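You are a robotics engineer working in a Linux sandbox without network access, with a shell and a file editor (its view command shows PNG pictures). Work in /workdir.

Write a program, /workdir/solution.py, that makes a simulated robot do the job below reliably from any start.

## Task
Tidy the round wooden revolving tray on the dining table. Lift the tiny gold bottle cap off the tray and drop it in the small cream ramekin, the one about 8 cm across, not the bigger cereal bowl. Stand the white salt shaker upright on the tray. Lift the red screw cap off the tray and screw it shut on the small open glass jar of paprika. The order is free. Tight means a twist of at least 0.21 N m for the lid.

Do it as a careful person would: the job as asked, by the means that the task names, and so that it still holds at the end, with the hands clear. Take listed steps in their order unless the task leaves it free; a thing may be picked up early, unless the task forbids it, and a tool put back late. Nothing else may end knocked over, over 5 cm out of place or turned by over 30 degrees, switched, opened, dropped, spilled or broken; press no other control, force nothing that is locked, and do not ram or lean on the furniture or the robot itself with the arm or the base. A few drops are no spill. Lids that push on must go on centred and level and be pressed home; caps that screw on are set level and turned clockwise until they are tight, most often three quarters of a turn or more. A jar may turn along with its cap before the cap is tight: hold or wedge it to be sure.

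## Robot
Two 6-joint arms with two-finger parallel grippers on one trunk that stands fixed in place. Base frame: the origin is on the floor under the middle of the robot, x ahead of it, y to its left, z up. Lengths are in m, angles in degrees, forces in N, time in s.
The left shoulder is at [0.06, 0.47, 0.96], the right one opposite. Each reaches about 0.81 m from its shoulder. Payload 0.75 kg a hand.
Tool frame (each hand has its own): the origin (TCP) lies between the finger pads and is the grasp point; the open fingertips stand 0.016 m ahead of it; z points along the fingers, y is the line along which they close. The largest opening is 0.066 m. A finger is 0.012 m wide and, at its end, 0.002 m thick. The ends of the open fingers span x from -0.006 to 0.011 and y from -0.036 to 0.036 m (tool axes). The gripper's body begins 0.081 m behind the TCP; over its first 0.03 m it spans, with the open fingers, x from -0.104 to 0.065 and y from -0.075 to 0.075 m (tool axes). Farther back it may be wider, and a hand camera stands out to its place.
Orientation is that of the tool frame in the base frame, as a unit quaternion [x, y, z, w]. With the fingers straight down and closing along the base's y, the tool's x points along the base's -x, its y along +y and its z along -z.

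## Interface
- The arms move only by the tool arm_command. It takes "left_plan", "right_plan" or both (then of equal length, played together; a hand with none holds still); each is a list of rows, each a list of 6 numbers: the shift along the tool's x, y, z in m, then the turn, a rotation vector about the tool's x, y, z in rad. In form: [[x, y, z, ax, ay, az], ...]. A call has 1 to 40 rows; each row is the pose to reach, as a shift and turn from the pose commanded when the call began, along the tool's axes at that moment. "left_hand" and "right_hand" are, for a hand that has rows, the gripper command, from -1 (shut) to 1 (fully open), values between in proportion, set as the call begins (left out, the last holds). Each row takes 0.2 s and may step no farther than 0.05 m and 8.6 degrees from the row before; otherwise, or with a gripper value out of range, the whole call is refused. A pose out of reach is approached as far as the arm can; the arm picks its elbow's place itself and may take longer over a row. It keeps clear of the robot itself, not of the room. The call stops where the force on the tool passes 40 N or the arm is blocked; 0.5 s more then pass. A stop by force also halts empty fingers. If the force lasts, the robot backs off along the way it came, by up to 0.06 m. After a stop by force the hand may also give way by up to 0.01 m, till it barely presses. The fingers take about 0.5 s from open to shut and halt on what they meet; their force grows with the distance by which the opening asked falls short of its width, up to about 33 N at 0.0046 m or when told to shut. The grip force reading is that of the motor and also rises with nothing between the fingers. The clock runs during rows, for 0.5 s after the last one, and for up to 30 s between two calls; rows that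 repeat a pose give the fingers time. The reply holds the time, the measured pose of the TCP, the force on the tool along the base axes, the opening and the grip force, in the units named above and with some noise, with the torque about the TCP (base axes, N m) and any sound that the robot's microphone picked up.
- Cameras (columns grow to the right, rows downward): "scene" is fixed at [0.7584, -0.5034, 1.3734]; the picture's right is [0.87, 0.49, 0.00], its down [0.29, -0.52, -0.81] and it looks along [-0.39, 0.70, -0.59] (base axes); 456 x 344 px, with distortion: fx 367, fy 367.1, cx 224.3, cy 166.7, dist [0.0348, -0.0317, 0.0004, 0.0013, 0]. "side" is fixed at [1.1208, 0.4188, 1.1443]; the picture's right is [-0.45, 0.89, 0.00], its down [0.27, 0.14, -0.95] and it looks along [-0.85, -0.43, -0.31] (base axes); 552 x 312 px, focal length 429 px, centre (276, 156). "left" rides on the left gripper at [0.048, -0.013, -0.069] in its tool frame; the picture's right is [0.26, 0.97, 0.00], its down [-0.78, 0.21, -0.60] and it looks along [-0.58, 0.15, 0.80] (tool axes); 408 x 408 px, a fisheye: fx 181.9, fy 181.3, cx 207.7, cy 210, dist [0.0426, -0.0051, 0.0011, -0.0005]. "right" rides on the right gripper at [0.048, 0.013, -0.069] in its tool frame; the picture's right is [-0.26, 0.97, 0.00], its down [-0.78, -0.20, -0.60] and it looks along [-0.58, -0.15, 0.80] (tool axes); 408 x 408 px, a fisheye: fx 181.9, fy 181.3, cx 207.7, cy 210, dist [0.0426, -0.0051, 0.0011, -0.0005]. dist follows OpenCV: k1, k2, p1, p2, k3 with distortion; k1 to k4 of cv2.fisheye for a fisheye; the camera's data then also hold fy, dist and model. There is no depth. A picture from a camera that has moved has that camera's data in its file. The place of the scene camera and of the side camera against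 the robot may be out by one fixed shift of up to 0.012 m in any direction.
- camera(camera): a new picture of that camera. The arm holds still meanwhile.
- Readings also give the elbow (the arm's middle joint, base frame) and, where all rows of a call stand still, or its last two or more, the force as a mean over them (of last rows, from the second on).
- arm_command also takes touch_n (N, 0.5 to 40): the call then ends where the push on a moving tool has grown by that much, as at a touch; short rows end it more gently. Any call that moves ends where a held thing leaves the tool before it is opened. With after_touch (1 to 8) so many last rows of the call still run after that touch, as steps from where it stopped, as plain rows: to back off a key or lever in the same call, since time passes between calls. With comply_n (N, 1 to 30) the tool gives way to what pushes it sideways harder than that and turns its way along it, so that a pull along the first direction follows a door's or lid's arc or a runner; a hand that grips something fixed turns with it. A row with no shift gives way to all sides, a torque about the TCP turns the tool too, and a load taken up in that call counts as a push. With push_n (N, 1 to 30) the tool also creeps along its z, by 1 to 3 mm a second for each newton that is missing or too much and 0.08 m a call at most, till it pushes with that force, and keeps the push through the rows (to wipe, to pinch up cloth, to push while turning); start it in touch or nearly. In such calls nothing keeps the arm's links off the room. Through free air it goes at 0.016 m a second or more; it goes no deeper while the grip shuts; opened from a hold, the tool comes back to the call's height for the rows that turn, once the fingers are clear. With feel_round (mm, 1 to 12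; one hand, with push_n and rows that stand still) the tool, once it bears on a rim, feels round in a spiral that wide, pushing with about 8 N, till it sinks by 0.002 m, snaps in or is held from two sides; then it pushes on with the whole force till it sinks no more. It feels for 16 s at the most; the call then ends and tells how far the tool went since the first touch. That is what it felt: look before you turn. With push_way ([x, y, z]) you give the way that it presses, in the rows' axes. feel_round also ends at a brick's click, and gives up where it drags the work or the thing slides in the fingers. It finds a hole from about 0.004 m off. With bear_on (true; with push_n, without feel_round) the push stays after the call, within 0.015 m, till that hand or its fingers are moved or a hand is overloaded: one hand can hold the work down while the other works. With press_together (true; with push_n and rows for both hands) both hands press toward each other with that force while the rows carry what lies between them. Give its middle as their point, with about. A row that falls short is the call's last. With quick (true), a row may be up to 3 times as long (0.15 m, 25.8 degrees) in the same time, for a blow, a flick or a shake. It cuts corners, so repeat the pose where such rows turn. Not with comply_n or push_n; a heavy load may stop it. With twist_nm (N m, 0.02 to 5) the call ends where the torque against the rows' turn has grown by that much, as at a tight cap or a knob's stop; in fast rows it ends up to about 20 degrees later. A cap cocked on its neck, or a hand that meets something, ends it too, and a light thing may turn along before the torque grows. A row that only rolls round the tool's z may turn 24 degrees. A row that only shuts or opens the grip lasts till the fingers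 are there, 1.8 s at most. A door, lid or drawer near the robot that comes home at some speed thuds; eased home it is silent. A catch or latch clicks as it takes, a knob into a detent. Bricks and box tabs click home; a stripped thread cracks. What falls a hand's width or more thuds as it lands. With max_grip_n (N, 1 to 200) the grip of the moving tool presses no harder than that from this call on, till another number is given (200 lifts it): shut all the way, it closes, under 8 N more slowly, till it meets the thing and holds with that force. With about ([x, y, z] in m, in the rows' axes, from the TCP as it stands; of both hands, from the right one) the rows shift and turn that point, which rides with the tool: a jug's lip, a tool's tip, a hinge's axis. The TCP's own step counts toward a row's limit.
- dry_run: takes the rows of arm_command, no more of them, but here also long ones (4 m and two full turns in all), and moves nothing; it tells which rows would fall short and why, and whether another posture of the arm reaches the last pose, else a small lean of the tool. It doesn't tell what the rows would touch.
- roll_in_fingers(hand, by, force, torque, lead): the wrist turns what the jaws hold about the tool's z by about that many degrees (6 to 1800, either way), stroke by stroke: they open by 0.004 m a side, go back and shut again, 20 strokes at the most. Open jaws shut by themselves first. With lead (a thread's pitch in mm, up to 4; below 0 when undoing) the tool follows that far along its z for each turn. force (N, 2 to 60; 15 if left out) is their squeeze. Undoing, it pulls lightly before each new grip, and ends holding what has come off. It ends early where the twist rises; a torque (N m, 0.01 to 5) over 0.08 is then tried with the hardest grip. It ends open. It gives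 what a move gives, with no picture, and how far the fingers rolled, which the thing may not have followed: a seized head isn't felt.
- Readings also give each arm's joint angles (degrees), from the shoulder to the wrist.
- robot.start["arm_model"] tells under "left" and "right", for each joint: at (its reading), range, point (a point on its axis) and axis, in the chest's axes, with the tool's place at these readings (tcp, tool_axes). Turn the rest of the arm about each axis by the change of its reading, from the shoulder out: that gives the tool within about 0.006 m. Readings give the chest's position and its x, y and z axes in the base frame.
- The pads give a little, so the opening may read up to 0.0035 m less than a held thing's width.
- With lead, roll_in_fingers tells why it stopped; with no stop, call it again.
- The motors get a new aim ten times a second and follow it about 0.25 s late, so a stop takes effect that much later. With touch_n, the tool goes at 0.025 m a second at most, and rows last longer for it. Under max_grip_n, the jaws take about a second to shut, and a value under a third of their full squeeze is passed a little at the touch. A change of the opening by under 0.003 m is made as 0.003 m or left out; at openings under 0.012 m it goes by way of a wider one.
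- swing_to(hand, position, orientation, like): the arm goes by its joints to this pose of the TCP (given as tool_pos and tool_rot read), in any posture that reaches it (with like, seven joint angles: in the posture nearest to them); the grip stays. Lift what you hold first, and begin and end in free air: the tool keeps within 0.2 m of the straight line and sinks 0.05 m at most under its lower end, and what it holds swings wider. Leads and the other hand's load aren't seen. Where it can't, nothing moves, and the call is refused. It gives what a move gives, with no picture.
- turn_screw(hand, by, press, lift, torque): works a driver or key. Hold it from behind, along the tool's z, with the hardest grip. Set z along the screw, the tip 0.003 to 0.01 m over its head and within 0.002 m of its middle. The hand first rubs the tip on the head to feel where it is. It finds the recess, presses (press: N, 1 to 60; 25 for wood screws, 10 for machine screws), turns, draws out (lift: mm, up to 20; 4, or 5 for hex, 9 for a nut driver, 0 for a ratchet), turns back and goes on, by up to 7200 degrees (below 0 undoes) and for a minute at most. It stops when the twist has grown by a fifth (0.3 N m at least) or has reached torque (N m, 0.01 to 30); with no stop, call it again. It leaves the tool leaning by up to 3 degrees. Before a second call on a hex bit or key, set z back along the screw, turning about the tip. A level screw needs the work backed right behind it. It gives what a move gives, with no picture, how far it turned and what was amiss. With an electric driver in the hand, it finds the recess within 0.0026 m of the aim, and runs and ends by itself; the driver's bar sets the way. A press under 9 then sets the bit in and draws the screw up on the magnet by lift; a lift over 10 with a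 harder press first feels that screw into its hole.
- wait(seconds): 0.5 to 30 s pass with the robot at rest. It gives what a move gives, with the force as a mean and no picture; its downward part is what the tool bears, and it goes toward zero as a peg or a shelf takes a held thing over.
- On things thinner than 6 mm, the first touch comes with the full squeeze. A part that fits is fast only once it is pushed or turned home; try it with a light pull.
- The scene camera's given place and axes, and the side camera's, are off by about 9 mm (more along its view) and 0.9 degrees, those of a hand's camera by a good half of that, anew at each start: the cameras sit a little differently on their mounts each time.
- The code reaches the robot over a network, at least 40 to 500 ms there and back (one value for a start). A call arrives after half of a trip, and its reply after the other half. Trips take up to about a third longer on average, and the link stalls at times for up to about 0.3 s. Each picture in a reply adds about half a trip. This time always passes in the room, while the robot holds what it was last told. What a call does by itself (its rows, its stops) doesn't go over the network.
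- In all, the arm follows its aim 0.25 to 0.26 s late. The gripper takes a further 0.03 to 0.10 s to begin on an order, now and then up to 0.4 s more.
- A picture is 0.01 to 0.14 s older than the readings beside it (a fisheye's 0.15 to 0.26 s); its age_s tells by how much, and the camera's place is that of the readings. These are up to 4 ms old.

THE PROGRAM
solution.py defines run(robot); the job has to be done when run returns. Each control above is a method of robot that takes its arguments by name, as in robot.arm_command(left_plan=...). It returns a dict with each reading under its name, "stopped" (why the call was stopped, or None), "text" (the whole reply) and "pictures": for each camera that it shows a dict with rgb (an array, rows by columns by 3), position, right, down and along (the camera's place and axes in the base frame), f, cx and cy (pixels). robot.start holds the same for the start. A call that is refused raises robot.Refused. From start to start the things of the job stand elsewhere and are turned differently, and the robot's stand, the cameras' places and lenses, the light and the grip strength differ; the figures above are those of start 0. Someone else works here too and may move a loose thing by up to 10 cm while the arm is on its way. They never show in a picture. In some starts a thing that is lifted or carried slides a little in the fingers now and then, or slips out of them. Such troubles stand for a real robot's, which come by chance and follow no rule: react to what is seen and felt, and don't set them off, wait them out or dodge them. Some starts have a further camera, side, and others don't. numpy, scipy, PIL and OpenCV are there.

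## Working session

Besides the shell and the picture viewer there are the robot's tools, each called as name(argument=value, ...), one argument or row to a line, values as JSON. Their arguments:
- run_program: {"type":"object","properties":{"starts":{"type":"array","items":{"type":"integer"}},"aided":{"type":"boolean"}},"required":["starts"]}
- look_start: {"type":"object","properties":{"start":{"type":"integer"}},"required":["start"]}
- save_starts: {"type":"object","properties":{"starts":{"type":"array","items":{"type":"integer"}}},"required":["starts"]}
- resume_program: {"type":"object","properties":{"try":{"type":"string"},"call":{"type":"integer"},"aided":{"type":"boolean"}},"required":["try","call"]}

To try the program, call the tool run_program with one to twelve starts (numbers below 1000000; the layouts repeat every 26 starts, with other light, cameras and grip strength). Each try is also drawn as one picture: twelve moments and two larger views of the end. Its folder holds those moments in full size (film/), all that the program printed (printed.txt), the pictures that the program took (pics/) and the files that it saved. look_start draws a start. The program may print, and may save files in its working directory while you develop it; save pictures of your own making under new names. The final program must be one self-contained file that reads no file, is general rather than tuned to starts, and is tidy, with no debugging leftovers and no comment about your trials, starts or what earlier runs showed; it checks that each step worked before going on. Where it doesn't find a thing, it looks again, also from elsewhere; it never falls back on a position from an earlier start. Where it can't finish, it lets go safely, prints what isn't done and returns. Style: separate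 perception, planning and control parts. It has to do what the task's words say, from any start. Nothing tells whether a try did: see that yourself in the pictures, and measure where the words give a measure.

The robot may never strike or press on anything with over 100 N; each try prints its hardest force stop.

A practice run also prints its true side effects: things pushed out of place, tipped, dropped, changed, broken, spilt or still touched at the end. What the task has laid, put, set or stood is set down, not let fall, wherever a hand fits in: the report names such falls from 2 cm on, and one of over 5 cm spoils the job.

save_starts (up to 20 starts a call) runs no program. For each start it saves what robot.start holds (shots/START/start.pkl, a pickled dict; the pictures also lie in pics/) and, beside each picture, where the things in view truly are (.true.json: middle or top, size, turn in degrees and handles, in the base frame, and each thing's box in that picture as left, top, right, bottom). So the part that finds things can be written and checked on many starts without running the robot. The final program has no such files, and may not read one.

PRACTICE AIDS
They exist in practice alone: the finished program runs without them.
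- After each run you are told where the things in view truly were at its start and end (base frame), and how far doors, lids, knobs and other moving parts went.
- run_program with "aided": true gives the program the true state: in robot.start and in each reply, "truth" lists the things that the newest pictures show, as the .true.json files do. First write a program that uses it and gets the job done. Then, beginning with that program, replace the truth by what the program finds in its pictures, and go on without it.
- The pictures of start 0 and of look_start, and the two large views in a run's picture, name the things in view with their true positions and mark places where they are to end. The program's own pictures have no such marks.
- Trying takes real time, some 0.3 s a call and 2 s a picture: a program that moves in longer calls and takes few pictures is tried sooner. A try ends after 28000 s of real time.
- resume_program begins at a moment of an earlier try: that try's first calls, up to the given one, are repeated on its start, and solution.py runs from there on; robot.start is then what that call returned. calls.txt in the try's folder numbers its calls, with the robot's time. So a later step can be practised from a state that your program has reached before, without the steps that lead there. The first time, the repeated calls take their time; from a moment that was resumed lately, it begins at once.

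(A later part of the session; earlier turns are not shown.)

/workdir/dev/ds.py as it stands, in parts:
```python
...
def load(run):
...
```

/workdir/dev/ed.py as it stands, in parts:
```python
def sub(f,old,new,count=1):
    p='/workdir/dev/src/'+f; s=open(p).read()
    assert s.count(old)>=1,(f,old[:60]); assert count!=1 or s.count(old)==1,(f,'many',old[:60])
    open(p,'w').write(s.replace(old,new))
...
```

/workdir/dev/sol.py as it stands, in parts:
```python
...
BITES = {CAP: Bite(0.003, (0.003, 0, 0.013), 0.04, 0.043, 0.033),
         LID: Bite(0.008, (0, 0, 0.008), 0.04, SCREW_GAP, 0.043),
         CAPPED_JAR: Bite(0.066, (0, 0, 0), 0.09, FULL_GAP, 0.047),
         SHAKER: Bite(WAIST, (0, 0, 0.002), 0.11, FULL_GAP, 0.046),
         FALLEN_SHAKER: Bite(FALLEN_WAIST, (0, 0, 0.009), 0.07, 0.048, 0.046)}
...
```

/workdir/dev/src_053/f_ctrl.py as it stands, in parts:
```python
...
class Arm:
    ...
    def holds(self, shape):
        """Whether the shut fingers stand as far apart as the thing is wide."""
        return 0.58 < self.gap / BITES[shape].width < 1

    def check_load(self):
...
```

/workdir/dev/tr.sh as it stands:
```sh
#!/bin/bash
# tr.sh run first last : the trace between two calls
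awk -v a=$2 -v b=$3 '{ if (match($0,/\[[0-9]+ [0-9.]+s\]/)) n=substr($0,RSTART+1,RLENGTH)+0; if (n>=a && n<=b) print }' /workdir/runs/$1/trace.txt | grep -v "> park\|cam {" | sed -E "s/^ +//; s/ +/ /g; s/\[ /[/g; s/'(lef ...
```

View /workdir/runs/053_start232/film.png

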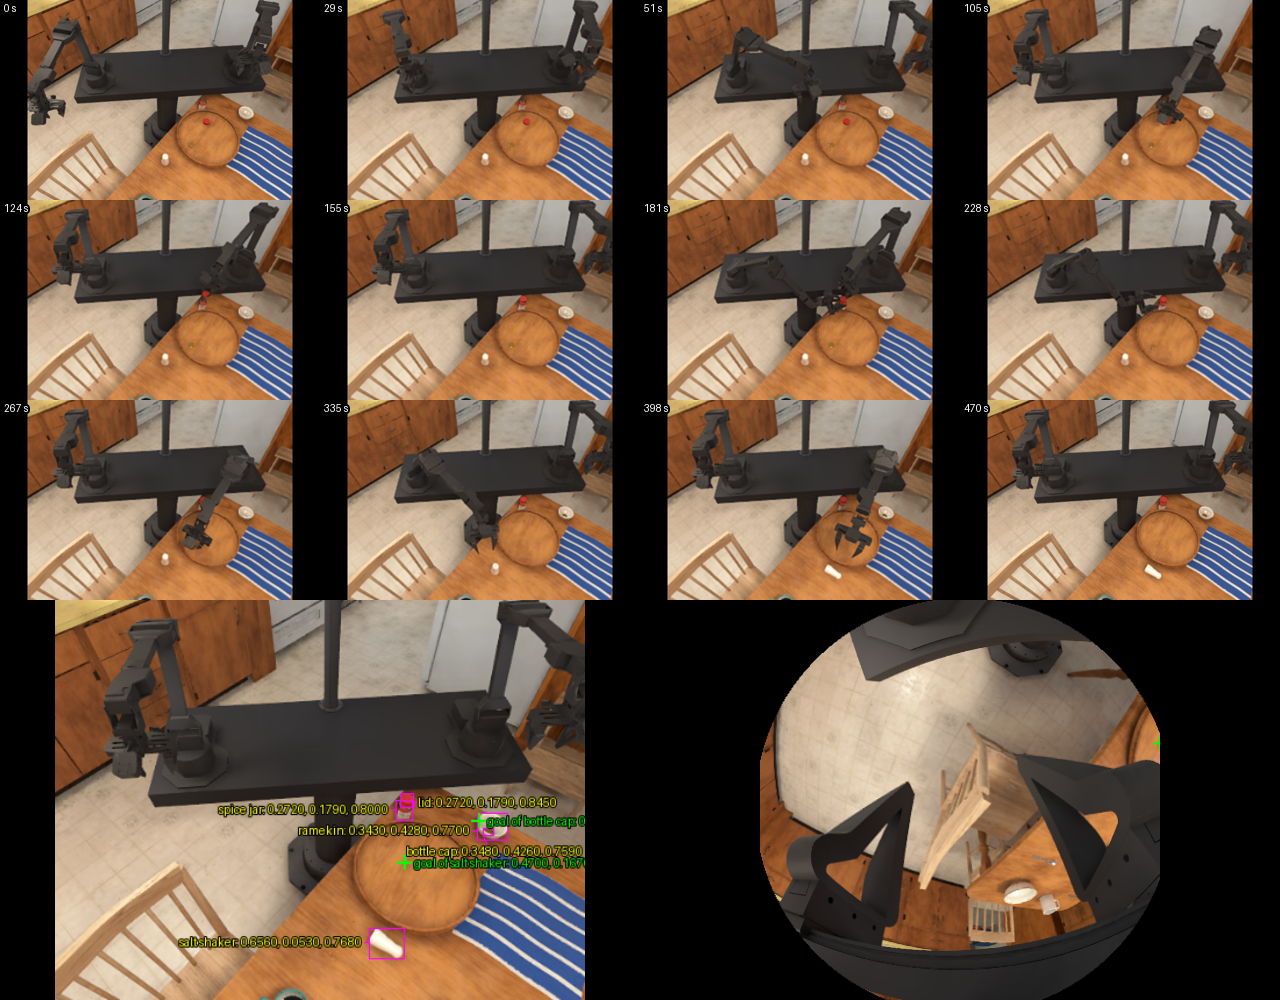

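```bash
cd /workdir; f(){ dev/tr.sh $1 $2 $3 150 | grep -A7 "h: -1.0" | grep -v "= pick\|= fetch\|> set_down\|^--"; }; f 053_start175 215 378; echo; f 053_start243 270 369; echo; f 050_start215 100 200
```

```text
[219 327.8s] arm2 {h: -1.0} r p[426.9 -358. 59.3] t0 y35 l-0 F[7 3 10] T-0.03 g31.6 
> bring(right P[449. -160. 86.3])
[220 330.1s] arm6 r p[429. -356.9 120.8] t0 y35 l-0 F[2 0 0] T-0.01 g0.0 STOP stopped in row 6 (right hand): the held thing left the tool; the command
TROUBLE in bring(right P[449. -160. 86.3]): a move was stopped (stopped in row 6 (right hand): the held thing left the tool; the commanded pose is now
> let_go(True)
[254 411.1s] arm2 {h: -1.0} r p[370.6 -425. 27.1] t-0 y-137 l-0 F[-1 0 6] T0.01 g29.4 
> bring(right P[369. -160. 53.])
[255 412.7s] arm4 r p[370.1 -425.8 62.9] t-0 y-137 l-0 F[-2 -1 -11] T0.03 g20.4 
[256 413.7s] arm6 r p[370.7 -425.7 63.7] t-0 y-137 l-0 F[4 1 0] T0.03 g0.0 STOP stopped in row 1 (right hand): the held thing left the tool; the comma
TROUBLE in bring(right P[369. -160. 53.]): a move was stopped (stopped in row 1 (right hand): the held thing left the tool; the commanded pose is now 
> let_go(True)
[257 414.5s] arm1 r p[370.4 -426.6 63.5] t-0 y-136 l-0 F[5 1 0] T-0.00 g0.0 
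[290 499.1s] arm2 {h: -1.0} r p[362.4 -439.2 24.5] t0 y-132 l-0 F[-1 0 4] T-0.01 g29.0 
> bring(right P[370. -159. 53.])
[291 500.7s] arm4 r p[362.5 -439.7 50.7] t0 y-132 l-0 F[-3 1 -11] T0.04 g29.0 
[292 503.0s] arm8 r p[376.6 -409.2 84.1] t0 y-107 l-0 F[5 2 2] T-0.01 g0.0 STOP stopped in row 6 (right hand): the held thing left the tool; the comma
TROUBLE in bring(right P[370. -159. 53.]): a move was stopped (stopped in row 6 (right hand): the held thing left the tool; the commanded pose is now 
> let_go(True)
[293 503.8s] arm1 r p[376.6 -409.2 84.1] t0 y-107 l-0 F[-2 -1 -1] T-0.03 g0.0 
[326 588.3s] arm2 {h: -1.0} r p[358.8 -446.6 26.9] t0 y-121 l0 F[1 0 4] T-0.01 g29.1 
> bring(right P[369. -159. 53.])
[327 589.7s] arm3 r p[359.2 -445.7 48.3] t-0 y-121 l0 F[-1 -1 -12] T-0.04 g29.1 
[328 592.1s] arm9 r p[378.8 -398.8 86.5] t0 y-86 l-0 F[-11 -3 0] T-0.01 g29.1 
[329 598.8s] arm30 r p[369.2 -160.9 83.7] t-1 y55 l0 F[-11 -12 0] T-0.04 g29.1 
[330 600.0s] arm3 r p[369. -160.9 74.2] t-1 y55 l-0 F[2 4 5] T-0.00 g29.1 
[331 601.3s] arm3 r p[369.6 -160. 67.8] t-0 y55 l-0 F[2 3 4] T-0.01 g29.1 
[361 640.6s] arm2 {h: -1.0} r p[368.9 -157.9 51.5] t-35 y56 l-0 F[-1 0 5] T0.03 g30.1 
> bring(right P[487.9 -160.3 86. ])
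[362 642.3s] arm5 r p[368.6 -157.8 102.7] t-35 y57 l0 F[-2 -2 -9] T-0.01 g30.1 
[363 646.1s] arm16 r p[486.7 -161.2 109. ] t59 y15 l-0 F[0 2 5] T0.08 g29.7 
[364 647.4s] arm3 r p[486.8 -161.7 100. ] t59 y15 l-0 F[-10 -5 6] T0.09 g29.7 
> land(right P[487.9 -160.3 86. ])
[365 648.4s] arm2 r p[488.4 -162.6 95.6] t59 y15 l-0 F[-10 -6 5] T0.07 g29.7 

[280 373.2s] arm2 {h: -1.0} r p[567.9 -122.1 59.9] t42 y-25 l0 F[-9 -7 7] T0.06 g28.9 
> bring(right P[489.9 91.2 86.9])
[281 374.7s] arm4 r p[567.4 -122.3 80.1] t42 y-25 l0 F[1 0 -11] T0.03 g28.9 
[282 376.2s] arm5 r p[558.3 -82.7 113.5] t42 y-20 l-0 F[-11 -12 0] T0.02 g28.9 
[283 379.0s] arm11 r p[489. 89.9 107.7] t42 y0 l-0 F[-18 -24 1] T0.02 g26.5 
[315 443.8s] arm2 {h: -1.0} l p[565.3 114.4 52.3] t-30 y-124 l0 F[-19 18 2] T-0.01 g28.9 
> bring(left P[430.5 124. 51.8])
[316 445.1s] arm4 l p[564.8 115.6 69.6] t-30 y-124 l0 F[8 -8 -9] T0.00 g28.9 
[317 448.0s] arm9 l p[450.1 122. 90.8] t-31 y-136 l0 F[1 -2 0] T0.07 g0.0 STOP stopped in row 8 (left hand): the held thing left the tool; the command
TROUBLE in bring(left P[430.5 124. 51.8]): a move was stopped (stopped in row 8 (left hand): the held thing left the tool; the commanded pose is now t
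> let_go(True)
[318 448.8s] arm1 l p[449.7 121.6 90.7] t-30 y-136 l0 F[7 -9 -6] T-0.02 g0.0 
[351 497.6s] arm2 {h: -1.0} l p[512.6 128.7 51.4] t-20 y46 l-24 F[-12 6 5] T-0.03 g30.0 
> bring(left P[514.1 124.4 85.5])
[352 499.2s] arm5 l p[511.9 129.5 102.6] t-21 y47 l-23 F[-2 1 -8] T-0.00 g30.0 
[353 502.8s] arm15 l p[514. 124.3 107.8] t75 y25 l-0 F[3 -3 3] T0.09 g29.6 
[354 504.0s] arm3 l p[512.7 125.6 98.3] t75 y25 l0 F[-7 9 7] T0.08 g29.6 
> land(left P[514.1 124.4 85.5])
[355 504.9s] arm2 l p[512.7 124.3 93.8] t75 y25 l0 F[-7 9 6] T0.08 g29.6 

[114 574.3s] arm2 {h: -1.0} r p[652. -58.4 24.8] t51 y-17 l-0 F[-6 -5 5] T-0.04 g41.0 
> bring(right P[435.2 134.8 53.5])
[115 576.5s] arm6 r p[651.8 -60.3 81.2] t50 y-17 l-0 F[15 13 -11] T0.06 g41.0 
[116 580.7s] arm17 r p[431.1 136.2 75.4] t51 y22 l-0 F[-16 -19 5] T0.07 g39.7 
[117 582.1s] arm3 r p[434.2 135. 67.8] t51 y22 l-0 F[-14 -16 5] T-0.05 g39.7 
> land(right P[435.2 134.8 53.5])
[118 583.5s] arm2 r p[435.1 135.3 66.7] t51 y22 l0 F[3 3 4] T0.07 g39.7 
[149 632.6s] arm2 {h: -1.0} l p[451.5 197.9 51.3] t-35 y101 l0 F[-5 3 5] T-0.11 g29.8 
> bring(left P[499.4 138.6 86. ])
[150 634.5s] arm5 l p[450. 198.7 106.2] t-35 y101 l0 F[-1 1 -9] T0.03 g19.8 
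[151 635.6s] arm19 l p[450.2 198.7 106.4] t-35 y101 l0 F[1 -1 1] T-0.03 g0.0 STOP stopped in row 1 (left hand): the held thing left the tool; the comm
TROUBLE in bring(left P[499.4 138.6 86. ]): a move was stopped (stopped in row 1 (left hand): the held thing left the tool; the commanded pose is now 
> let_go(True)
[152 636.6s] arm1 l p[449.9 198.5 105.7] t-35 y102 l0 F[14 -4 -3] T-0.07 g0.0 
[186 692.2s] arm2 {h: -1.0} l p[465.1 226.4 50.7] t-35 y94 l0 F[0 1 7] T-0.08 g30.1 
> bring(left P[499.4 138.6 86. ])
[187 694.3s] arm6 l p[465.5 225. 111.1] t-35 y94 l0 F[0 0 -8] T0.02 g30.1 
[188 699.0s] arm19 l p[499.2 142.6 109.8] t60 y15 l0 F[2 -4 4] T0.04 g29.4 
[189 700.4s] arm3 l p[498.6 138.8 99.9] t60 y15 l0 F[-8 8 6] T0.07 g29.4 
> land(left P[499.4 138.6 86. ])
[190 701.6s] arm2 l p[500.1 138.2 97.3] t60 y15 l0 F[-8 8 5] T-0.02 g29.4 
```

```bash
cd /workdir; dev/tr.sh 053_start243 279 295 170; cat > /tmp/tt.py <<'E'
import pickle,sys,numpy as np
L=pickle.load(open('/workdir/runs/%s/log.pkl'%sys.argv[1],'rb'))['log']; side=sys.argv[2]
for i in range(int(sys.argv[3]),int(sys.argv[4])+1):
    n,kw,r=L[i]; t=[t for t in r.get('truth') or [] if t['name']=='salt shaker']
    print(i,n,r.get(side+'_finger_gap'),r.get(side+'_grasp_force'),r.get(side+'_tool_pos'),[(x['centre'],x.get('tilt')) for x in t],list(r.get('pictures',{})),[v for k,v in r.items() if 'sound' in k or 'heard' in k], 'thud' in r.get('text',''))
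E
python /tmp/tt.py 053_start243 right 279 294; python /tmp/tt.py 053_start175 right 253 258;  python /tmp/tt.py 053_start175 right 289 294
```

```text
[279 371.8s] arm3 r p[566.3 -122.2 59. ] t42 y-25 l0 F[-12 -10 6] T-0.11 g65.9 
[280 373.2s] arm2 {h: -1.0} r p[567.9 -122.1 59.9] t42 y-25 l0 F[-9 -7 7] T0.06 g28.9 
= pick -> Choice(53 right t42 y-25)
= fetch -> Choice(53 right t42 y-25)
> set_down(right [490.7 92.2 27. ])
> bring(right P[489.9 91.2 86.9])
[281 374.7s] arm4 r p[567.4 -122.3 80.1] t42 y-25 l0 F[1 0 -11] T0.03 g28.9 
[282 376.2s] arm5 r p[558.3 -82.7 113.5] t42 y-20 l-0 F[-11 -12 0] T0.02 g28.9 
[283 379.0s] arm11 r p[489. 89.9 107.7] t42 y0 l-0 F[-18 -24 1] T0.02 g26.5 
TROUBLE in bring(right P[489.9 91.2 86.9]): the salt shaker slipped out of the fingers
> let_go(True)
[284 379.8s] arm1 r p[489.4 90.4 108.9] t42 y0 l-0 F[5 6 1] T-0.10 g26.5 
[285 381.0s] arm2 {h: 1.0} r p[489.6 90.5 109. ] t42 y0 l-0 F[6 8 0] T-0.07 g65.9 
[286 382.8s] arm6 r p[473.3 68.5 159.1] t42 y0 l-1 F[17 23 -4] T0.09 g65.9 
[287 387.2s] arm19 r p[316.9 -465.1 337.5] t3 y0 l-0 F[12 1 5] T0.01 g65.9 
[288 388.4s] arm3 r p[310.7 -471.4 330.8] t0 y-0 l-0 F[1 1 5] T0.05 g65.9 
> stand_shaker()
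> look_round(tray)
[289 391.6s] arm13 l p[514.3 125.2 196.9] t6 y1 l1 F[-22 18 -6] T-0.01 g65.5 
= best_place(tray) -> ([515. 125. 0.] 0.394) err [1. 2.]
= look_round -> True
> fetch(salt shaker 72)
> search(salt shaker)
> look_round(salt shaker)
[291 393.2s] arm3 l p[493.2 97. 194.9] t6 y1 l0 F[19 -15 5] T0.06 g65.5 
[292 394.4s] arm3 l p[488.6 89.7 193.8] t6 y0 l0 F[8 -6 -2] T0.03 g65.5 
= best_place(salt shaker) -> ([514. 108. 27.] 0.396) err [-41. -4.]
= best_side_place(salt shaker [489. 89.9 27. ] 0.160) -> ([567. 116.9 27. ] 0.685)
TROUBLE in look_round(salt shaker): the salt shaker has fallen over
> let_go(True)
[294 398.7s] arm15 l p[318.6 462.9 333.6] t2 y0 l-1 F[12 -1 5] T0.04 g65.5 
[295 399.9s] arm3 l p[309.7 470. 330.4] t1 y0 l-0 F[12 0 6] T-0.06 g65.5 
> stand_shaker()
> look_round(tray)
279 arm_command 0.0659 0.1 [0.5654, -0.1116, 0.8099] [([0.567, -0.119, 0.791], 0)] [] [] False
280 arm_command 0.0289 25.0 [0.5669, -0.1114, 0.8108] [([0.567, -0.119, 0.791], 0)] [] [] False
281 arm_command 0.0289 25.1 [0.5667, -0.1118, 0.8313] [([0.567, -0.119, 0.811], 0)] [] [] False
282 arm_command 0.0289 25.3 [0.5577, -0.0729, 0.8661] [([0.557, -0.081, 0.845], 1)] [] [] False
283 arm_command 0.0265 24.8 [0.4886, 0.0976, 0.8624] [([0.488, 0.086, 0.837], 2)] [] [] False
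284 arm_command 0.0265 24.8 [0.4889, 0.0981, 0.8637] [([0.488, 0.087, 0.838], 3)] [] [] False
285 arm_command 0.0659 0.1 [0.4891, 0.0982, 0.8638] [([0.555, 0.112, 0.795], 95)] [] [] False
286 arm_command 0.0659 0.1 [0.4728, 0.0759, 0.9137] [([0.555, 0.112, 0.795], 95)] [] [] False
287 arm_command 0.0659 0.1 [0.3234, -0.4628, 1.0857] [([0.555, 0.112, 0.795], 95)] [] [] False
288 arm_command 0.0659 0.1 [0.3174, -0.4694, 1.0786] [([0.555, 0.112, 0.795], 95)] [] [] False
289 arm_command 0.0659 0.1 [0.3171, -0.4695, 1.0779] [([0.555, 0.112, 0.795], 95)] [] [] False
290 camera None None None [([0.555, 0.112, 0.795], 95)] ['left'] [] False
291 arm_command 0.0659 0.0 [0.3169, -0.4695, 1.0776] [([0.555, 0.112, 0.795], 95)] [] [] False
292 arm_command 0.0659 0.0 [0.3168, -0.4696, 1.0774] [([0.555, 0.112, 0.795], 95)] [] [] False
293 camera None None None [([0.555, 0.112, 0.795], 95)] ['left'] [] False
294 arm_command 0.0659 0.1 [0.3164, -0.4697, 1.0767] [([0.555, 0.112, 0.795], 95)] [] [] False
253 arm_command 0.057 0.1 [0.3768, -0.4223, 0.7742] [([0.388, -0.411, 0.768], 95)] [] [] False
254 arm_command 0.0294 28.9 [0.3771, -0.4225, 0.7741] [([0.388, -0.411, 0.768], 95)] [] [] False
255 arm_command 0.0204 0.1 [0.3765, -0.4245, 0.8098] [([0.379, -0.423, 0.768], 95)] [] [] False
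256 arm_command 0.0 20.8 [0.3771, -0.4243, 0.8107] [([0.379, -0.423, 0.768], 95)] [] [] False
257 arm_command 0.0 20.4 [0.3767, -0.4252, 0.8104] [([0.379, -0.423, 0.768], 95)] [] [] False
258 arm_command 0.066 0.1 [0.3767, -0.4256, 0.8104] [([0.379, -0.423, 0.768], 95)] [] [] False
289 arm_command 0.057 0.0 [0.3692, -0.437, 0.7714] [([0.379, -0.423, 0.768], 95)] [] [] False
290 arm_command 0.029 29.1 [0.369, -0.437, 0.7713] [([0.38, -0.424, 0.768], 95)] [] [] False
291 arm_command 0.029 28.9 [0.369, -0.4383, 0.7976] [([0.38, -0.424, 0.794], 95)] [] [] False
292 arm_command 0.0 22.2 [0.3828, -0.4079, 0.8312] [([0.373, -0.429, 0.768], 95)] [] [] False
293 arm_command 0.0 22.7 [0.3828, -0.4079, 0.8312] [([0.373, -0.429, 0.768], 95)] [] [] False
294 arm_command 0.0657 0.1 [0.383, -0.4079, 0.8313] [([0.373, -0.429, 0.768], 95)] [] [] False
```

```bash
cd /workdir; cat > /tmp/e3.py <<'E'
from ed import *
sub('f_ctrl.py','''        """Whether the shut fingers stand as far apart as the thing is wide."""
        return 0.58 < self.gap / BITES[shape].width < 1
''','''        """Whether the shut fingers stand about as far apart as some part of the thing is wide."""
        return 0.48 < self.gap / BITES[shape].width < 1
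''')
E
PYTHONPATH=/workdir/dev:$PYTHONPATH python /tmp/e3.py; dev/build.sh; grep -h "TROUBLE.*\(slipped\|missed\)" runs/0[2-5]*/trace.txt -B1 | grep -o " g[0-9.]* *$\|TROUBLE in [a-z_]*\|: the.*" | paste - - - | sort | uniq -c | sort -k2 | head -40
```

```text
      1  g0.0  	TROUBLE in pick	: the fingers missed the bottle cap
      1  g26.5  	TROUBLE in bring	: the salt shaker slipped out of the fingers
      1  g35.9  	TROUBLE in pick	: the fingers missed the bottle cap
      1  g37.4  	TROUBLE in pick	: the fingers missed the bottle cap
      1  g38.0  	TROUBLE in pick	: the fingers missed the bottle cap
      1  g65.6  	TROUBLE in pick	: the fingers missed the bottle cap
      1  g65.6  	TROUBLE in pick	: the fingers missed the salt shaker
      1  g65.7  	TROUBLE in pick	: the fingers missed the bottle cap
      2  g65.7  	TROUBLE in pick	: the fingers missed the salt shaker
      1  g65.8  	TROUBLE in pick	: the fingers missed the bottle cap
      1  g65.9  	TROUBLE in pick	: the fingers missed the bottle cap
      5  g65.9  	TROUBLE in pick	: the fingers missed the salt shaker
      2  g66.0  	TROUBLE in pick	: the fingers missed the bottle cap
      2  g66.0  	TROUBLE in pick	: the fingers missed the salt shaker
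      1  g66.1  	TROUBLE in pick	: the fingers missed the bottle cap
      3  g66.1  	TROUBLE in pick	: the fingers missed the salt shaker
```

run_program(
  starts=[243,245,246,247,248,249,250,251,252,253,254,255],
  aided=true,
)

```text
start 243: the program ran to its end; ended at 388 s after 280 calls; force stops 0; side effects: none; picture: runs/054_start243/film.png
truly, at the start (base frame, m): bottle cap middle [0.524, 0.117, 0.78], turned -39.0 degrees; ramekin middle [0.374, 0.377, 0.77], turned 66.0 degrees; salt shaker middle [0.567, -0.119, 0.791], turned -62.0 degrees; middle of the revolving tray top [0.513, 0.123, 0.777], turned 45.0 degrees; spice jar middle [0.338, 0.249, 0.8], turned -143.0 degrees; lid middle [0.429, 0.137, 0.786], turned 45.0 degrees; revolving tray top middle [0.513, 0.123, 0.772], turned to -0.0 degrees (shut 0.0, open 360.0); blue dish cloth middle [0.621, 0.438, 0.751], its own corners [[0.843, 0.448, 0.751], [0.62, 0.652, 0.752], [0.41, 0.432, 0.751], [0.633, 0.227, 0.751]], 100% lying open
truly, at the end (base frame, m): bottle cap middle [0.38, 0.375, 0.759], turned 6.0 degrees; ramekin middle [0.374, 0.377, 0.77], turned 66.0 degrees; salt shaker middle [0.489, 0.091, 0.818], turned -19.0 degrees; middle of the revolving tray top [0.513, 0.123, 0.777], turned 48.0 degrees; spice jar middle [0.336, 0.245, 0.8], turned -148.0 degrees; lid middle [0.336, 0.245, 0.845], turned 138.0 degrees
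truly, parts that move: revolving tray top turns from 0 (shut) to 360 (open) degrees: -0 at the start, -0 to 3.4 on the way, 3.4 at the end
calls 281 pics 52 time 388

start 245: the program ran to its end; ended at 478 s after 308 calls; force stops 0; side effects: none; picture: runs/054_start245/film.png
truly, at the start (base frame, m): bottle cap middle [0.477, 0.108, 0.78], turned 92.0 degrees; ramekin middle [0.414, 0.41, 0.77], turned -116.0 degrees; salt shaker middle [0.585, -0.083, 0.791], turned -105.0 degrees; middle of the revolving tray top [0.521, 0.186, 0.777], turned 45.0 degrees; spice jar middle [0.276, 0.331, 0.8], turned -105.0 degrees; lid middle [0.436, 0.2, 0.786], turned 45.0 degrees; revolving tray top middle [0.521, 0.186, 0.772], turned to -0.0 degrees (shut 0.0, open 360.0)
truly, at the end (base frame, m): bottle cap middle [0.408, 0.41, 0.759], turned 123.0 degrees; ramekin middle [0.414, 0.41, 0.77], turned -116.0 degrees; salt shaker middle [0.492, 0.142, 0.818], turned -87.0 degrees; middle of the revolving tray top [0.521, 0.186, 0.777], turned 46.0 degrees; spice jar middle [0.277, 0.331, 0.8], turned -106.0 degrees; lid middle [0.277, 0.331, 0.845], turned 150.0 degrees
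truly, parts that move: revolving tray top turns from 0 (shut) to 360 (open) degrees: -0 at the start, -0 to 2.2 on the way, 1.5 at the end
calls 309 pics 55 time 478

start 246: the program ran to its end; ended at 402 s after 296 calls; force stops 0; side effects: none; picture: runs/054_start246/film.png
truly, at the start (base frame, m): bottle cap middle [0.561, 0.039, 0.78], turned -176.0 degrees; ramekin middle [0.297, 0.351, 0.77], turned 48.0 degrees; salt shaker middle [0.561, -0.062, 0.791], turned 6.0 degrees; middle of the revolving tray top [0.51, 0.126, 0.777], turned 45.0 degrees; spice jar middle [0.252, 0.235, 0.8], turned -36.0 degrees; lid middle [0.425, 0.141, 0.786], turned 45.0 degrees; revolving tray top middle [0.51, 0.126, 0.772], turned to -0.0 degrees (shut 0.0, open 360.0); blue dish cloth middle [0.621, 0.438, 0.751], its own corners [[0.843, 0.448, 0.751], [0.62, 0.652, 0.752], [0.41, 0.432, 0.751], [0.633, 0.227, 0.751]], 100% lying open
truly, at the end (base frame, m): bottle cap middle [0.301, 0.351, 0.759], turned 179.0 degrees; ramekin middle [0.297, 0.351, 0.77], turned 48.0 degrees; salt shaker middle [0.488, 0.094, 0.818], turned -20.0 degrees; middle of the revolving tray top [0.51, 0.126, 0.777], turned 47.0 degrees; spice jar middle [0.254, 0.236, 0.8], turned -36.0 degrees; lid middle [0.254, 0.236, 0.845], turned 129.0 degrees
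truly, parts that move: revolving tray top turns from 0 (shut) to 360 (open) degrees: -0 at the start, -0 to 1.9 on the way, 1.8 at the end
calls 297 pics 54 time 402

start 247: the program ran to its end; ended at 363 s after 242 calls; force stops 0; side effects: none; picture: runs/054_start247/film.png
truly, at the start (base frame, m): bottle cap middle [0.484, -0.126, 0.78], turned 178.0 degrees; ramekin middle [0.537, 0.039, 0.77], turned 119.0 degrees; salt shaker middle [0.422, -0.445, 0.791], turned 103.0 degrees; middle of the revolving tray top [0.45, -0.202, 0.777], turned 0.0 degrees; spice jar middle [0.412, 0.068, 0.8], turned -151.0 degrees; lid middle [0.4, -0.132, 0.786], turned 0.0 degrees; revolving tray top middle [0.45, -0.202, 0.772], turned to -0.0 degrees (shut 0.0, open 360.0)
truly, at the end (base frame, m): bottle cap middle [0.54, 0.037, 0.759], turned 170.0 degrees; ramekin middle [0.537, 0.039, 0.77], turned 119.0 degrees; salt shaker middle [0.454, -0.202, 0.818], turned 134.0 degrees; middle of the revolving tray top [0.45, -0.202, 0.777], turned -3.0 degrees; spice jar middle [0.417, 0.066, 0.8], turned -153.0 degrees; mug middle [0.413, -0.696, 0.796], turned -160.0 degrees; revolving tray top middle [0.45, -0.202, 0.772], turned to -3.3 degrees (shut 0.0, open 360.0)
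truly, parts that move: revolving tray top turns from 0 (shut) to 360 (open) degrees: -0 at the start, -3.3 to -0 on the way, -3.3 at the end
calls 243 pics 44 time 363

start 248: the program ran to its end; ended at 410 s after 242 calls; force stops 0; side effects: none; picture: runs/054_start248/film.png
truly, at the start (base frame, m): bottle cap middle [0.569, 0.09, 0.78], turned 102.0 degrees; ramekin middle [0.354, 0.314, 0.77], turned 88.0 degrees; salt shaker middle [0.629, -0.2, 0.791], turned -28.0 degrees; middle of the revolving tray top [0.593, 0.044, 0.777], turned 45.0 degrees; spice jar middle [0.332, 0.106, 0.8], turned -146.0 degrees; lid middle [0.508, 0.058, 0.786], turned 45.0 degrees; revolving tray top middle [0.593, 0.044, 0.772], turned to -0.0 degrees (shut 0.0, open 360.0); blue dish cloth middle [0.656, 0.403, 0.751], its own corners [[0.878, 0.412, 0.751], [0.655, 0.617, 0.752], [0.445, 0.396, 0.751], [0.669, 0.192, 0.751]], 100% lying open
truly, at the end (base frame, m): bottle cap middle [0.354, 0.315, 0.759], turned 124.0 degrees; ramekin middle [0.354, 0.314, 0.77], turned 88.0 degrees; salt shaker middle [0.564, 0.014, 0.818], turned -9.0 degrees; middle of the revolving tray top [0.593, 0.044, 0.777], turned 47.0 degrees; spice jar middle [0.331, 0.104, 0.8], turned -147.0 degrees; lid middle [0.331, 0.104, 0.845], turned 133.0 degrees
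truly, parts that move: revolving tray top turns from 0 (shut) to 360 (open) degrees: -0 at the start, -0 to 1.7 on the way, 1.7 at the end
calls 243 pics 44 time 410

start 249: the program ran to its end; ended at 412 s after 307 calls; force stops 0; side effects: none; picture: runs/054_start249/film.png
truly, at the start (base frame, m): bottle cap middle [0.508, 0.124, 0.78], turned 132.0 degrees; ramekin middle [0.307, 0.324, 0.77], turned 137.0 degrees; salt shaker middle [0.585, 0.01, 0.791], turned -92.0 degrees; middle of the revolving tray top [0.462, 0.174, 0.777], turned 45.0 degrees; spice jar middle [0.251, 0.231, 0.8], turned -59.0 degrees; lid middle [0.378, 0.188, 0.786], turned 45.0 degrees; revolving tray top middle [0.462, 0.174, 0.772], turned to -0.0 degrees (shut 0.0, open 360.0)
truly, at the end (base frame, m): bottle cap middle [0.306, 0.323, 0.759], turned 147.0 degrees; ramekin middle [0.307, 0.324, 0.77], turned 137.0 degrees; salt shaker middle [0.463, 0.188, 0.818], turned -121.0 degrees; middle of the revolving tray top [0.462, 0.174, 0.777], turned 48.0 degrees; spice jar middle [0.253, 0.23, 0.8], turned -65.0 degrees; lid middle [0.253, 0.23, 0.845], turned 120.0 degrees
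truly, parts that move: revolving tray top turns from 0 (shut) to 360 (open) degrees: -0 at the start, -0 to 5.5 on the way, 2.8 at the end
calls 308 pics 54 time 412

start 250: the program ran to its end; ended at 358 s after 254 calls; force stops 0; side effects: none; picture: runs/054_start250/film.png
truly, at the start (base frame, m): bottle cap middle [0.512, -0.139, 0.78], turned -155.0 degrees; ramekin middle [0.399, 0.044, 0.77], turned 180.0 degrees; salt shaker middle [0.325, -0.449, 0.791], turned -136.0 degrees; middle of the revolving tray top [0.45, -0.209, 0.777], turned 0.0 degrees; spice jar middle [0.31, -0.006, 0.8], turned 139.0 degrees; lid middle [0.4, -0.139, 0.786], turned 0.0 degrees; revolving tray top middle [0.45, -0.209, 0.772], turned to -0.0 degrees (shut 0.0, open 360.0); sugar tin lid middle [0.7, -0.499, 0.831], turned 0.0 degrees; mug middle [0.413, -0.696, 0.796], turned -160.0 degrees; sugar tin middle [0.7, -0.499, 0.787], turned 0.0 degrees
truly, at the end (base frame, m): bottle cap middle [0.404, 0.043, 0.759], turned -125.0 degrees; ramekin middle [0.399, 0.044, 0.77], turned 180.0 degrees; salt shaker middle [0.455, -0.209, 0.818], turned -107.0 degrees; middle of the revolving tray top [0.45, -0.209, 0.777], turned -2.0 degrees; spice jar middle [0.316, -0.004, 0.8], turned 138.0 degrees; mug middle [0.413, -0.696, 0.796], turned -160.0 degrees; revolving tray top middle [0.45, -0.209, 0.772], turned to -1.5 degrees (shut 0.0, open 360.0)
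truly, parts that move: revolving tray top turns from 0 (shut) to 360 (open) degrees: -0 at the start, -1.9 to -0 on the way, -1.5 at the end
calls 255 pics 46 time 358

start 251: the program ran to its end; ended at 456 s after 288 calls; force stops 0; side effects: none; picture: runs/054_start251/film.png
truly, at the start (base frame, m): bottle cap middle [0.615, -0.065, 0.78], turned 32.0 degrees; ramekin middle [0.344, 0.356, 0.77], turned -169.0 degrees; salt shaker middle [0.626, -0.145, 0.791], turned 140.0 degrees; middle of the revolving tray top [0.589, 0.047, 0.777], turned 45.0 degrees; spice jar middle [0.29, 0.188, 0.8], turned 37.0 degrees; blue dish cloth middle [0.621, 0.438, 0.751], its own corners [[0.843, 0.448, 0.751], [0.619, 0.652, 0.752], [0.41, 0.432, 0.751], [0.633, 0.228, 0.751]], 100% lying open; lid middle [0.504, 0.062, 0.786], turned 45.0 degrees; revolving tray top middle [0.589, 0.047, 0.772], turned to -0.0 degrees (shut 0.0, open 360.0)
truly, at the end (base frame, m): bottle cap middle [0.34, 0.356, 0.759], turned 41.0 degrees; ramekin middle [0.344, 0.356, 0.77], turned -169.0 degrees; salt shaker middle [0.57, 0.026, 0.818], turned 105.0 degrees; middle of the revolving tray top [0.589, 0.047, 0.777], turned 50.0 degrees; spice jar middle [0.297, 0.188, 0.8], turned 35.0 degrees; lid middle [0.297, 0.188, 0.845], turned 145.0 degrees
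truly, parts that move: revolving tray top turns from 0 (shut) to 360 (open) degrees: -0 at the start, -76.4 to 5 on the way, 5 at the end
[183] T: no hand gets at the bottle cap
calls 289 pics 47 time 456

start 252: the program ran to its end; ended at 349 s after 251 calls; force stops 0; side effects: none; picture: runs/054_start252/film.png
truly, at the start (base frame, m): bottle cap middle [0.586, 0.079, 0.78], turned 90.0 degrees; ramekin middle [0.436, 0.296, 0.77], turned -105.0 degrees; salt shaker middle [0.583, -0.158, 0.791], turned 47.0 degrees; middle of the revolving tray top [0.578, 0.058, 0.777], turned 45.0 degrees; spice jar middle [0.33, 0.221, 0.8], turned -42.0 degrees; lid middle [0.494, 0.072, 0.786], turned 45.0 degrees; revolving tray top middle [0.578, 0.058, 0.772], turned to -0.0 degrees (shut 0.0, open 360.0); blue dish cloth middle [0.621, 0.438, 0.751], its own corners [[0.843, 0.448, 0.751], [0.62, 0.652, 0.752], [0.41, 0.432, 0.751], [0.633, 0.227, 0.751]], 100% lying open
truly, at the end (base frame, m): bottle cap middle [0.439, 0.294, 0.759], turned 82.0 degrees; ramekin middle [0.436, 0.296, 0.77], turned -105.0 degrees; salt shaker middle [0.556, 0.026, 0.818], turned 51.0 degrees; middle of the revolving tray top [0.578, 0.058, 0.777], turned 44.0 degrees; spice jar middle [0.33, 0.221, 0.8], turned -42.0 degrees; lid middle [0.33, 0.221, 0.845], turned 144.0 degrees
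truly, parts that move: revolving tray top turns from 0 (shut) to 360 (open) degrees: -0 at the start, -1.2 to 0.6 on the way, -1.2 at the end
calls 252 pics 48 time 349

start 253: the program ran to its end; ended at 422 s after 297 calls; force stops 0; side effects: none; picture: runs/054_start253/film.png
truly, at the start (base frame, m): bottle cap middle [0.534, -0.175, 0.78], turned -52.0 degrees; ramekin middle [0.572, 0.074, 0.77], turned 168.0 degrees; salt shaker middle [0.432, -0.359, 0.791], turned -30.0 degrees; middle of the revolving tray top [0.45, -0.16, 0.777], turned 0.0 degrees; spice jar middle [0.426, 0.036, 0.8], turned -63.0 degrees; lid middle [0.4, -0.09, 0.786], turned 0.0 degrees; revolving tray top middle [0.45, -0.16, 0.772], turned to -0.0 degrees (shut 0.0, open 360.0); sugar tin lid middle [0.7, -0.45, 0.831], turned 0.0 degrees
truly, at the end (base frame, m): bottle cap middle [0.573, 0.079, 0.759], turned -69.0 degrees; ramekin middle [0.572, 0.074, 0.77], turned 168.0 degrees; salt shaker middle [0.45, -0.162, 0.818], turned -48.0 degrees; middle of the revolving tray top [0.45, -0.16, 0.777], turned 2.0 degrees; spice jar middle [0.428, 0.039, 0.8], turned -63.0 degrees; mug middle [0.413, -0.696, 0.796], turned -160.0 degrees
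truly, parts that move: revolving tray top turns from 0 (shut) to 360 (open) degrees: -0 at the start, -1.5 to 1.9 on the way, 1.9 at the end
calls 298 pics 56 time 422

start 254: the program ran to its end; ended at 505 s after 349 calls; force stops 0; side effects: none; picture: runs/054_start254/film.png
truly, at the start (base frame, m): bottle cap middle [0.563, 0.156, 0.78], turned 89.0 degrees; ramekin middle [0.334, 0.419, 0.77], turned -90.0 degrees; salt shaker middle [0.548, -0.122, 0.791], turned 38.0 degrees; middle of the revolving tray top [0.488, 0.148, 0.777], turned 45.0 degrees; spice jar middle [0.226, 0.32, 0.8], turned -18.0 degrees; lid middle [0.403, 0.163, 0.786], turned 45.0 degrees; revolving tray top middle [0.488, 0.148, 0.772], turned to -0.0 degrees (shut 0.0, open 360.0); blue dish cloth middle [0.621, 0.438, 0.751], its own corners [[0.843, 0.448, 0.751], [0.619, 0.652, 0.752], [0.41, 0.432, 0.751], [0.633, 0.228, 0.751]], 100% lying open
truly, at the end (base frame, m): bottle cap middle [0.34, 0.418, 0.759], turned 104.0 degrees; ramekin middle [0.334, 0.419, 0.77], turned -90.0 degrees; salt shaker middle [0.486, 0.178, 0.818], turned 42.0 degrees; middle of the revolving tray top [0.473, 0.177, 0.777], turned 17.0 degrees; spice jar middle [0.229, 0.322, 0.8], turned -14.0 degrees; lid middle [0.229, 0.322, 0.845], turned 152.0 degrees
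truly, parts that move: revolving tray top turns from 0 (shut) to 360 (open) degrees: -0 at the start, -26.3 to 0.6 on the way, -26.3 at the end
[236] T: the salt shaker is no longer before the fingers
[274] T: the salt shaker has fallen over
[297] T: a move was stopped (stopped in row 6 (left hand): the held thing left the tool; the commanded pose i
[308] T: the salt shaker has fallen over
calls 350 pics 72 time 505

start 255: the program ran to its end; ended at 337 s after 220 calls; force stops 0; side effects: none; picture: runs/054_start255/film.png
truly, at the start (base frame, m): bottle cap middle [0.503, 0.219, 0.78], turned -23.0 degrees; ramekin middle [0.348, 0.447, 0.77], turned 45.0 degrees; salt shaker middle [0.528, -0.03, 0.791], turned -116.0 degrees; middle of the revolving tray top [0.467, 0.24, 0.777], turned 45.0 degrees; spice jar middle [0.257, 0.298, 0.8], turned -88.0 degrees; lid middle [0.382, 0.255, 0.786], turned 45.0 degrees; revolving tray top middle [0.467, 0.24, 0.772], turned to -0.0 degrees (shut 0.0, open 360.0); blue dish cloth middle [0.656, 0.474, 0.751], its own corners [[0.878, 0.483, 0.751], [0.655, 0.687, 0.752], [0.445, 0.467, 0.751], [0.669, 0.263, 0.751]], 100% lying open
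truly, at the end (base frame, m): bottle cap middle [0.347, 0.447, 0.759], turned 4.0 degrees; ramekin middle [0.348, 0.447, 0.77], turned 45.0 degrees; salt shaker middle [0.466, 0.25, 0.818], turned -123.0 degrees; middle of the revolving tray top [0.467, 0.24, 0.777], turned 46.0 degrees; spice jar middle [0.257, 0.3, 0.8], turned -88.0 degrees; lid middle [0.257, 0.3, 0.847], turned 37.0 degrees; revolving tray top middle [0.467, 0.24, 0.772], turned to 0.7 degrees (shut 0.0, open 360.0)
truly, parts that move: revolving tray top turns from 0 (shut) to 360 (open) degrees: -0 at the start, -0 to 0.8 on the way, 0.7 at the end
[118] T: there is no place where both hands get at the jar
[124] T: there is no place where both hands get at the jar
[124] T: there is no place where both hands get at the jar
[124] T: there is no place where both hands get at the jar
[124] T: there is no place where both hands get at the jar
[124] T: there is no place where both hands get at the jar
Not done: the red cap is not screwed shut on the jar, because there is no place where both hands get at the jar.
calls 221 pics 48 time 337
```

```bash
cd /workdir; python dev/verdict.py 054; dev/tr.sh 054_start255 100 126 170 | grep -v "choose"
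```

```text
054_start243 lid dz45 off0 turn 286 twist 0.49 | jar moved 4 | cap off6 z759 | shaker off40 z818
054_start245 lid dz45 off0 turn 256 twist 0.46 | jar moved 1 | cap off6 z759 | shaker off53 z818
054_start246 lid dz45 off0 turn 165 twist 0.38 | jar moved 2 | cap off4 z759 | shaker off39 z818
054_start247 lid dz45 off0 turn 261 twist 0.42 | jar moved 5 | cap off4 z759 | shaker off4 z818
054_start248 lid dz45 off0 turn 280 twist 0.43 | jar moved 2 | cap off1 z759 | shaker off42 z818
054_start249 lid dz45 off0 turn 185 twist 0.40 | jar moved 2 | cap off1 z759 | shaker off14 z818
054_start250 lid dz45 off0 turn 337 twist 0.41 | jar moved 6 | cap off5 z759 | shaker off5 z818
054_start251 lid dz45 off0 turn 110 twist 0.44 | jar moved 7 | cap off4 z759 | shaker off28 z818
054_start252 lid dz45 off0 turn 186 twist 0.47 | jar moved 0 | cap off4 z759 | shaker off39 z818
054_start253 lid dz45 off0 turn 161 twist 0.41 | jar moved 4 | cap off5 z759 | shaker off2 z818
054_start254 lid dz45 off0 turn 166 twist 0.42 | jar moved 4 | cap off6 z759 | shaker off13 z818
054_start255 lid dz47 off0 turn 125 twist 0.00 | jar moved 2 | cap off1 z759 | shaker off10 z818
[100 161.7s] arm9 l p[270.6 251.6 71.6] t-0 y5 l0 F[-8 9 0] T-0.01 g41.0 
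> land(left P[270.5 250.1 65.4])
[101 162.8s] arm2 l p[271.1 249.8 68.3] t0 y5 l0 F[-7 9 4] T0.06 g41.0 
[102 163.9s] arm2 l p[270.7 249.3 66.3] t0 y5 l0 F[1 -2 5] T-0.05 g41.0 
[103 165.1s] arm2 l p[270.8 249.4 65.4] t0 y5 l0 F[0 0 14] T0.08 g41.0 
[104 166.2s] arm2 l p[270.9 249.3 65.3] t0 y5 l0 F[0 2 23] T0.01 g41.0 
[105 167.1s] arm1 l p[270.9 249.2 65.5] t0 y5 l0 F[-4 3 -3] T0.05 g41.0 
[106 168.4s] arm2 {h: 1.0} l p[271.3 249.5 65.6] t0 y5 l1 F[-2 5 -2] T0.00 g66.0 
[107 170.3s] arm6 l p[270.3 248.7 125.7] t0 y5 l1 F[1 1 -10] T-0.01 g66.0 
= station(20) -> Choice(55 right t82 y10)
> flank_jar(Choice(55 right t82 y10))
[108 172.5s] arm4 l p[269.5 247.9 146.9] t0 y5 l1 F[1 0 -10] T-0.02 g66.0 
[109 175.2s] arm10 l p[312. 455.1 332.1] t1 y0 l-1 F[1 -1 -9] T0.04 g66.0 
[110 176.4s] arm3 l p[308.7 467.2 330.7] t0 y0 l-1 F[12 0 5] T-0.04 g66.0 
[111 178.5s] swi {'hand': 'right'} r p[515. -203.6 281.8] t44 y-4 l-5 F[-12 -9 -2] T-0.07 g66.0 
[112 180.6s] swi {'hand': 'right'} r p[264. 174. 217.9] t80 y11 l0 F[-5 -15 5] T-0.03 g66.0 
[113 181.9s] arm2 {h: 0.82} r p[263.3 174.8 218.1] t81 y11 l-0 F[-6 -14 4] T-0.05 g60.0 
[114 183.9s] arm7 r p[260.7 176.5 113.4] t81 y11 l-0 F[-4 -14 9] T0.06 g60.0 
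= lid_from_beside([270.6 249.1 89.5]) -> [-1.5 -0.5 -3. ]
[116 187.2s] arm8 r p[262.9 178.8 203.9] t80 y11 l0 F[1 0 -10] T-0.08 g60.0 
[117 189.3s] swi {'hand': 'right'} r p[521.1 -193.7 252.3] t41 y-2 l-7 F[14 10 -2] T0.04 g60.0 
[118 191.3s] swi {'hand': 'right'} r p[314.3 -469.8 324.1] t-1 y0 l-0 F[12 1 4] T-0.01 g60.0 
= flank_jar -> False
= station(30) -> None
TROUBLE in hold_jar(): there is no place where both hands get at the jar
> let_go(True)
[119 193.0s] arm1 r p[313.3 -470.9 325.3] t-1 y0 l-0 F[6 -1 -1] T-0.01 g60.0 
[120 194.1s] arm2 {h: 0.82} r p[313.3 -470.8 325.5] t-1 y0 l-1 F[6 -1 -1] T0.01 g60.0 
[121 196.0s] arm6 r p[312.5 -470.7 387.9] t0 y0 l-1 F[-10 -1 -10] T0.05 g60.0 
[122 197.3s] arm2 {h: 1.0} r p[312.5 -471. 388.2] t0 y0 l-1 F[-8 0 -8] T-0.08 g66.0 
[123 198.6s] arm3 r p[306.8 -472.1 393.8] t1 y0 l-0 F[11 0 7] T-0.02 g66.0 
[124 200.5s] arm6 r p[310.2 -469. 330.8] t0 y-0 l-0 F[4 0 7] T-0.01 g66.0 
> close_jar()
> hold_jar()
= station(12) -> None
TROUBLE in hold_jar(): there is no place where both hands get at the jar
> let_go(True)
> close_jar()
> hold_jar()
= station(12) -> None
TROUBLE in hold_jar(): there is no place where both hands get at the jar
> let_go(True)
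> close_jar()
> hold_jar()
= station(12) -> None
TROUBLE in hold_jar(): there is no place where both hands get at the jar
> let_go(True)
> close_jar()
> hold_jar()
= station(12) -> None
TROUBLE in hold_jar(): there is no place where both hands get at the jar
> let_go(True)
> close_jar()
> hold_jar()
= station(12) -> None
TROUBLE in hold_jar(): there is no place where both hands get at the jar
> let_go(True)
> close_jar()
> hold_jar()
= station(12) -> None
TROUBLE in hold_jar(): there is no place where both hands get at the jar
> let_go(True)
> close_jar()
> hold_jar()
= station(12) -> None
TROUBLE in hold_jar(): there is no place where both hands get at the jar
> let_go(True)
> close_jar()
> hold_jar()
= station(12) -> None
TROUBLE in hold_jar(): there is no place where both hands get at the jar
> let_go(True)
> close_jar()
> hold_jar()
= station(12) -> None
TROUBLE in hold_jar(): there is no place where both hands get at the jar
> let_go(True)
> restore_jar()
> shift_jar([255.7 300. 0. ])
> pick(jar)
> approach(jar)
[125 210.0s] arm9 l p[269.9 248.6 163.5] t-0 y1 l0 F[0 1 6] T-0.01 g66.0 
[126 211.3s] arm3 l p[270.1 248. 156. ] t-0 y-0 l-0 F[0 -1 7] T-0.03 g66.0 
```

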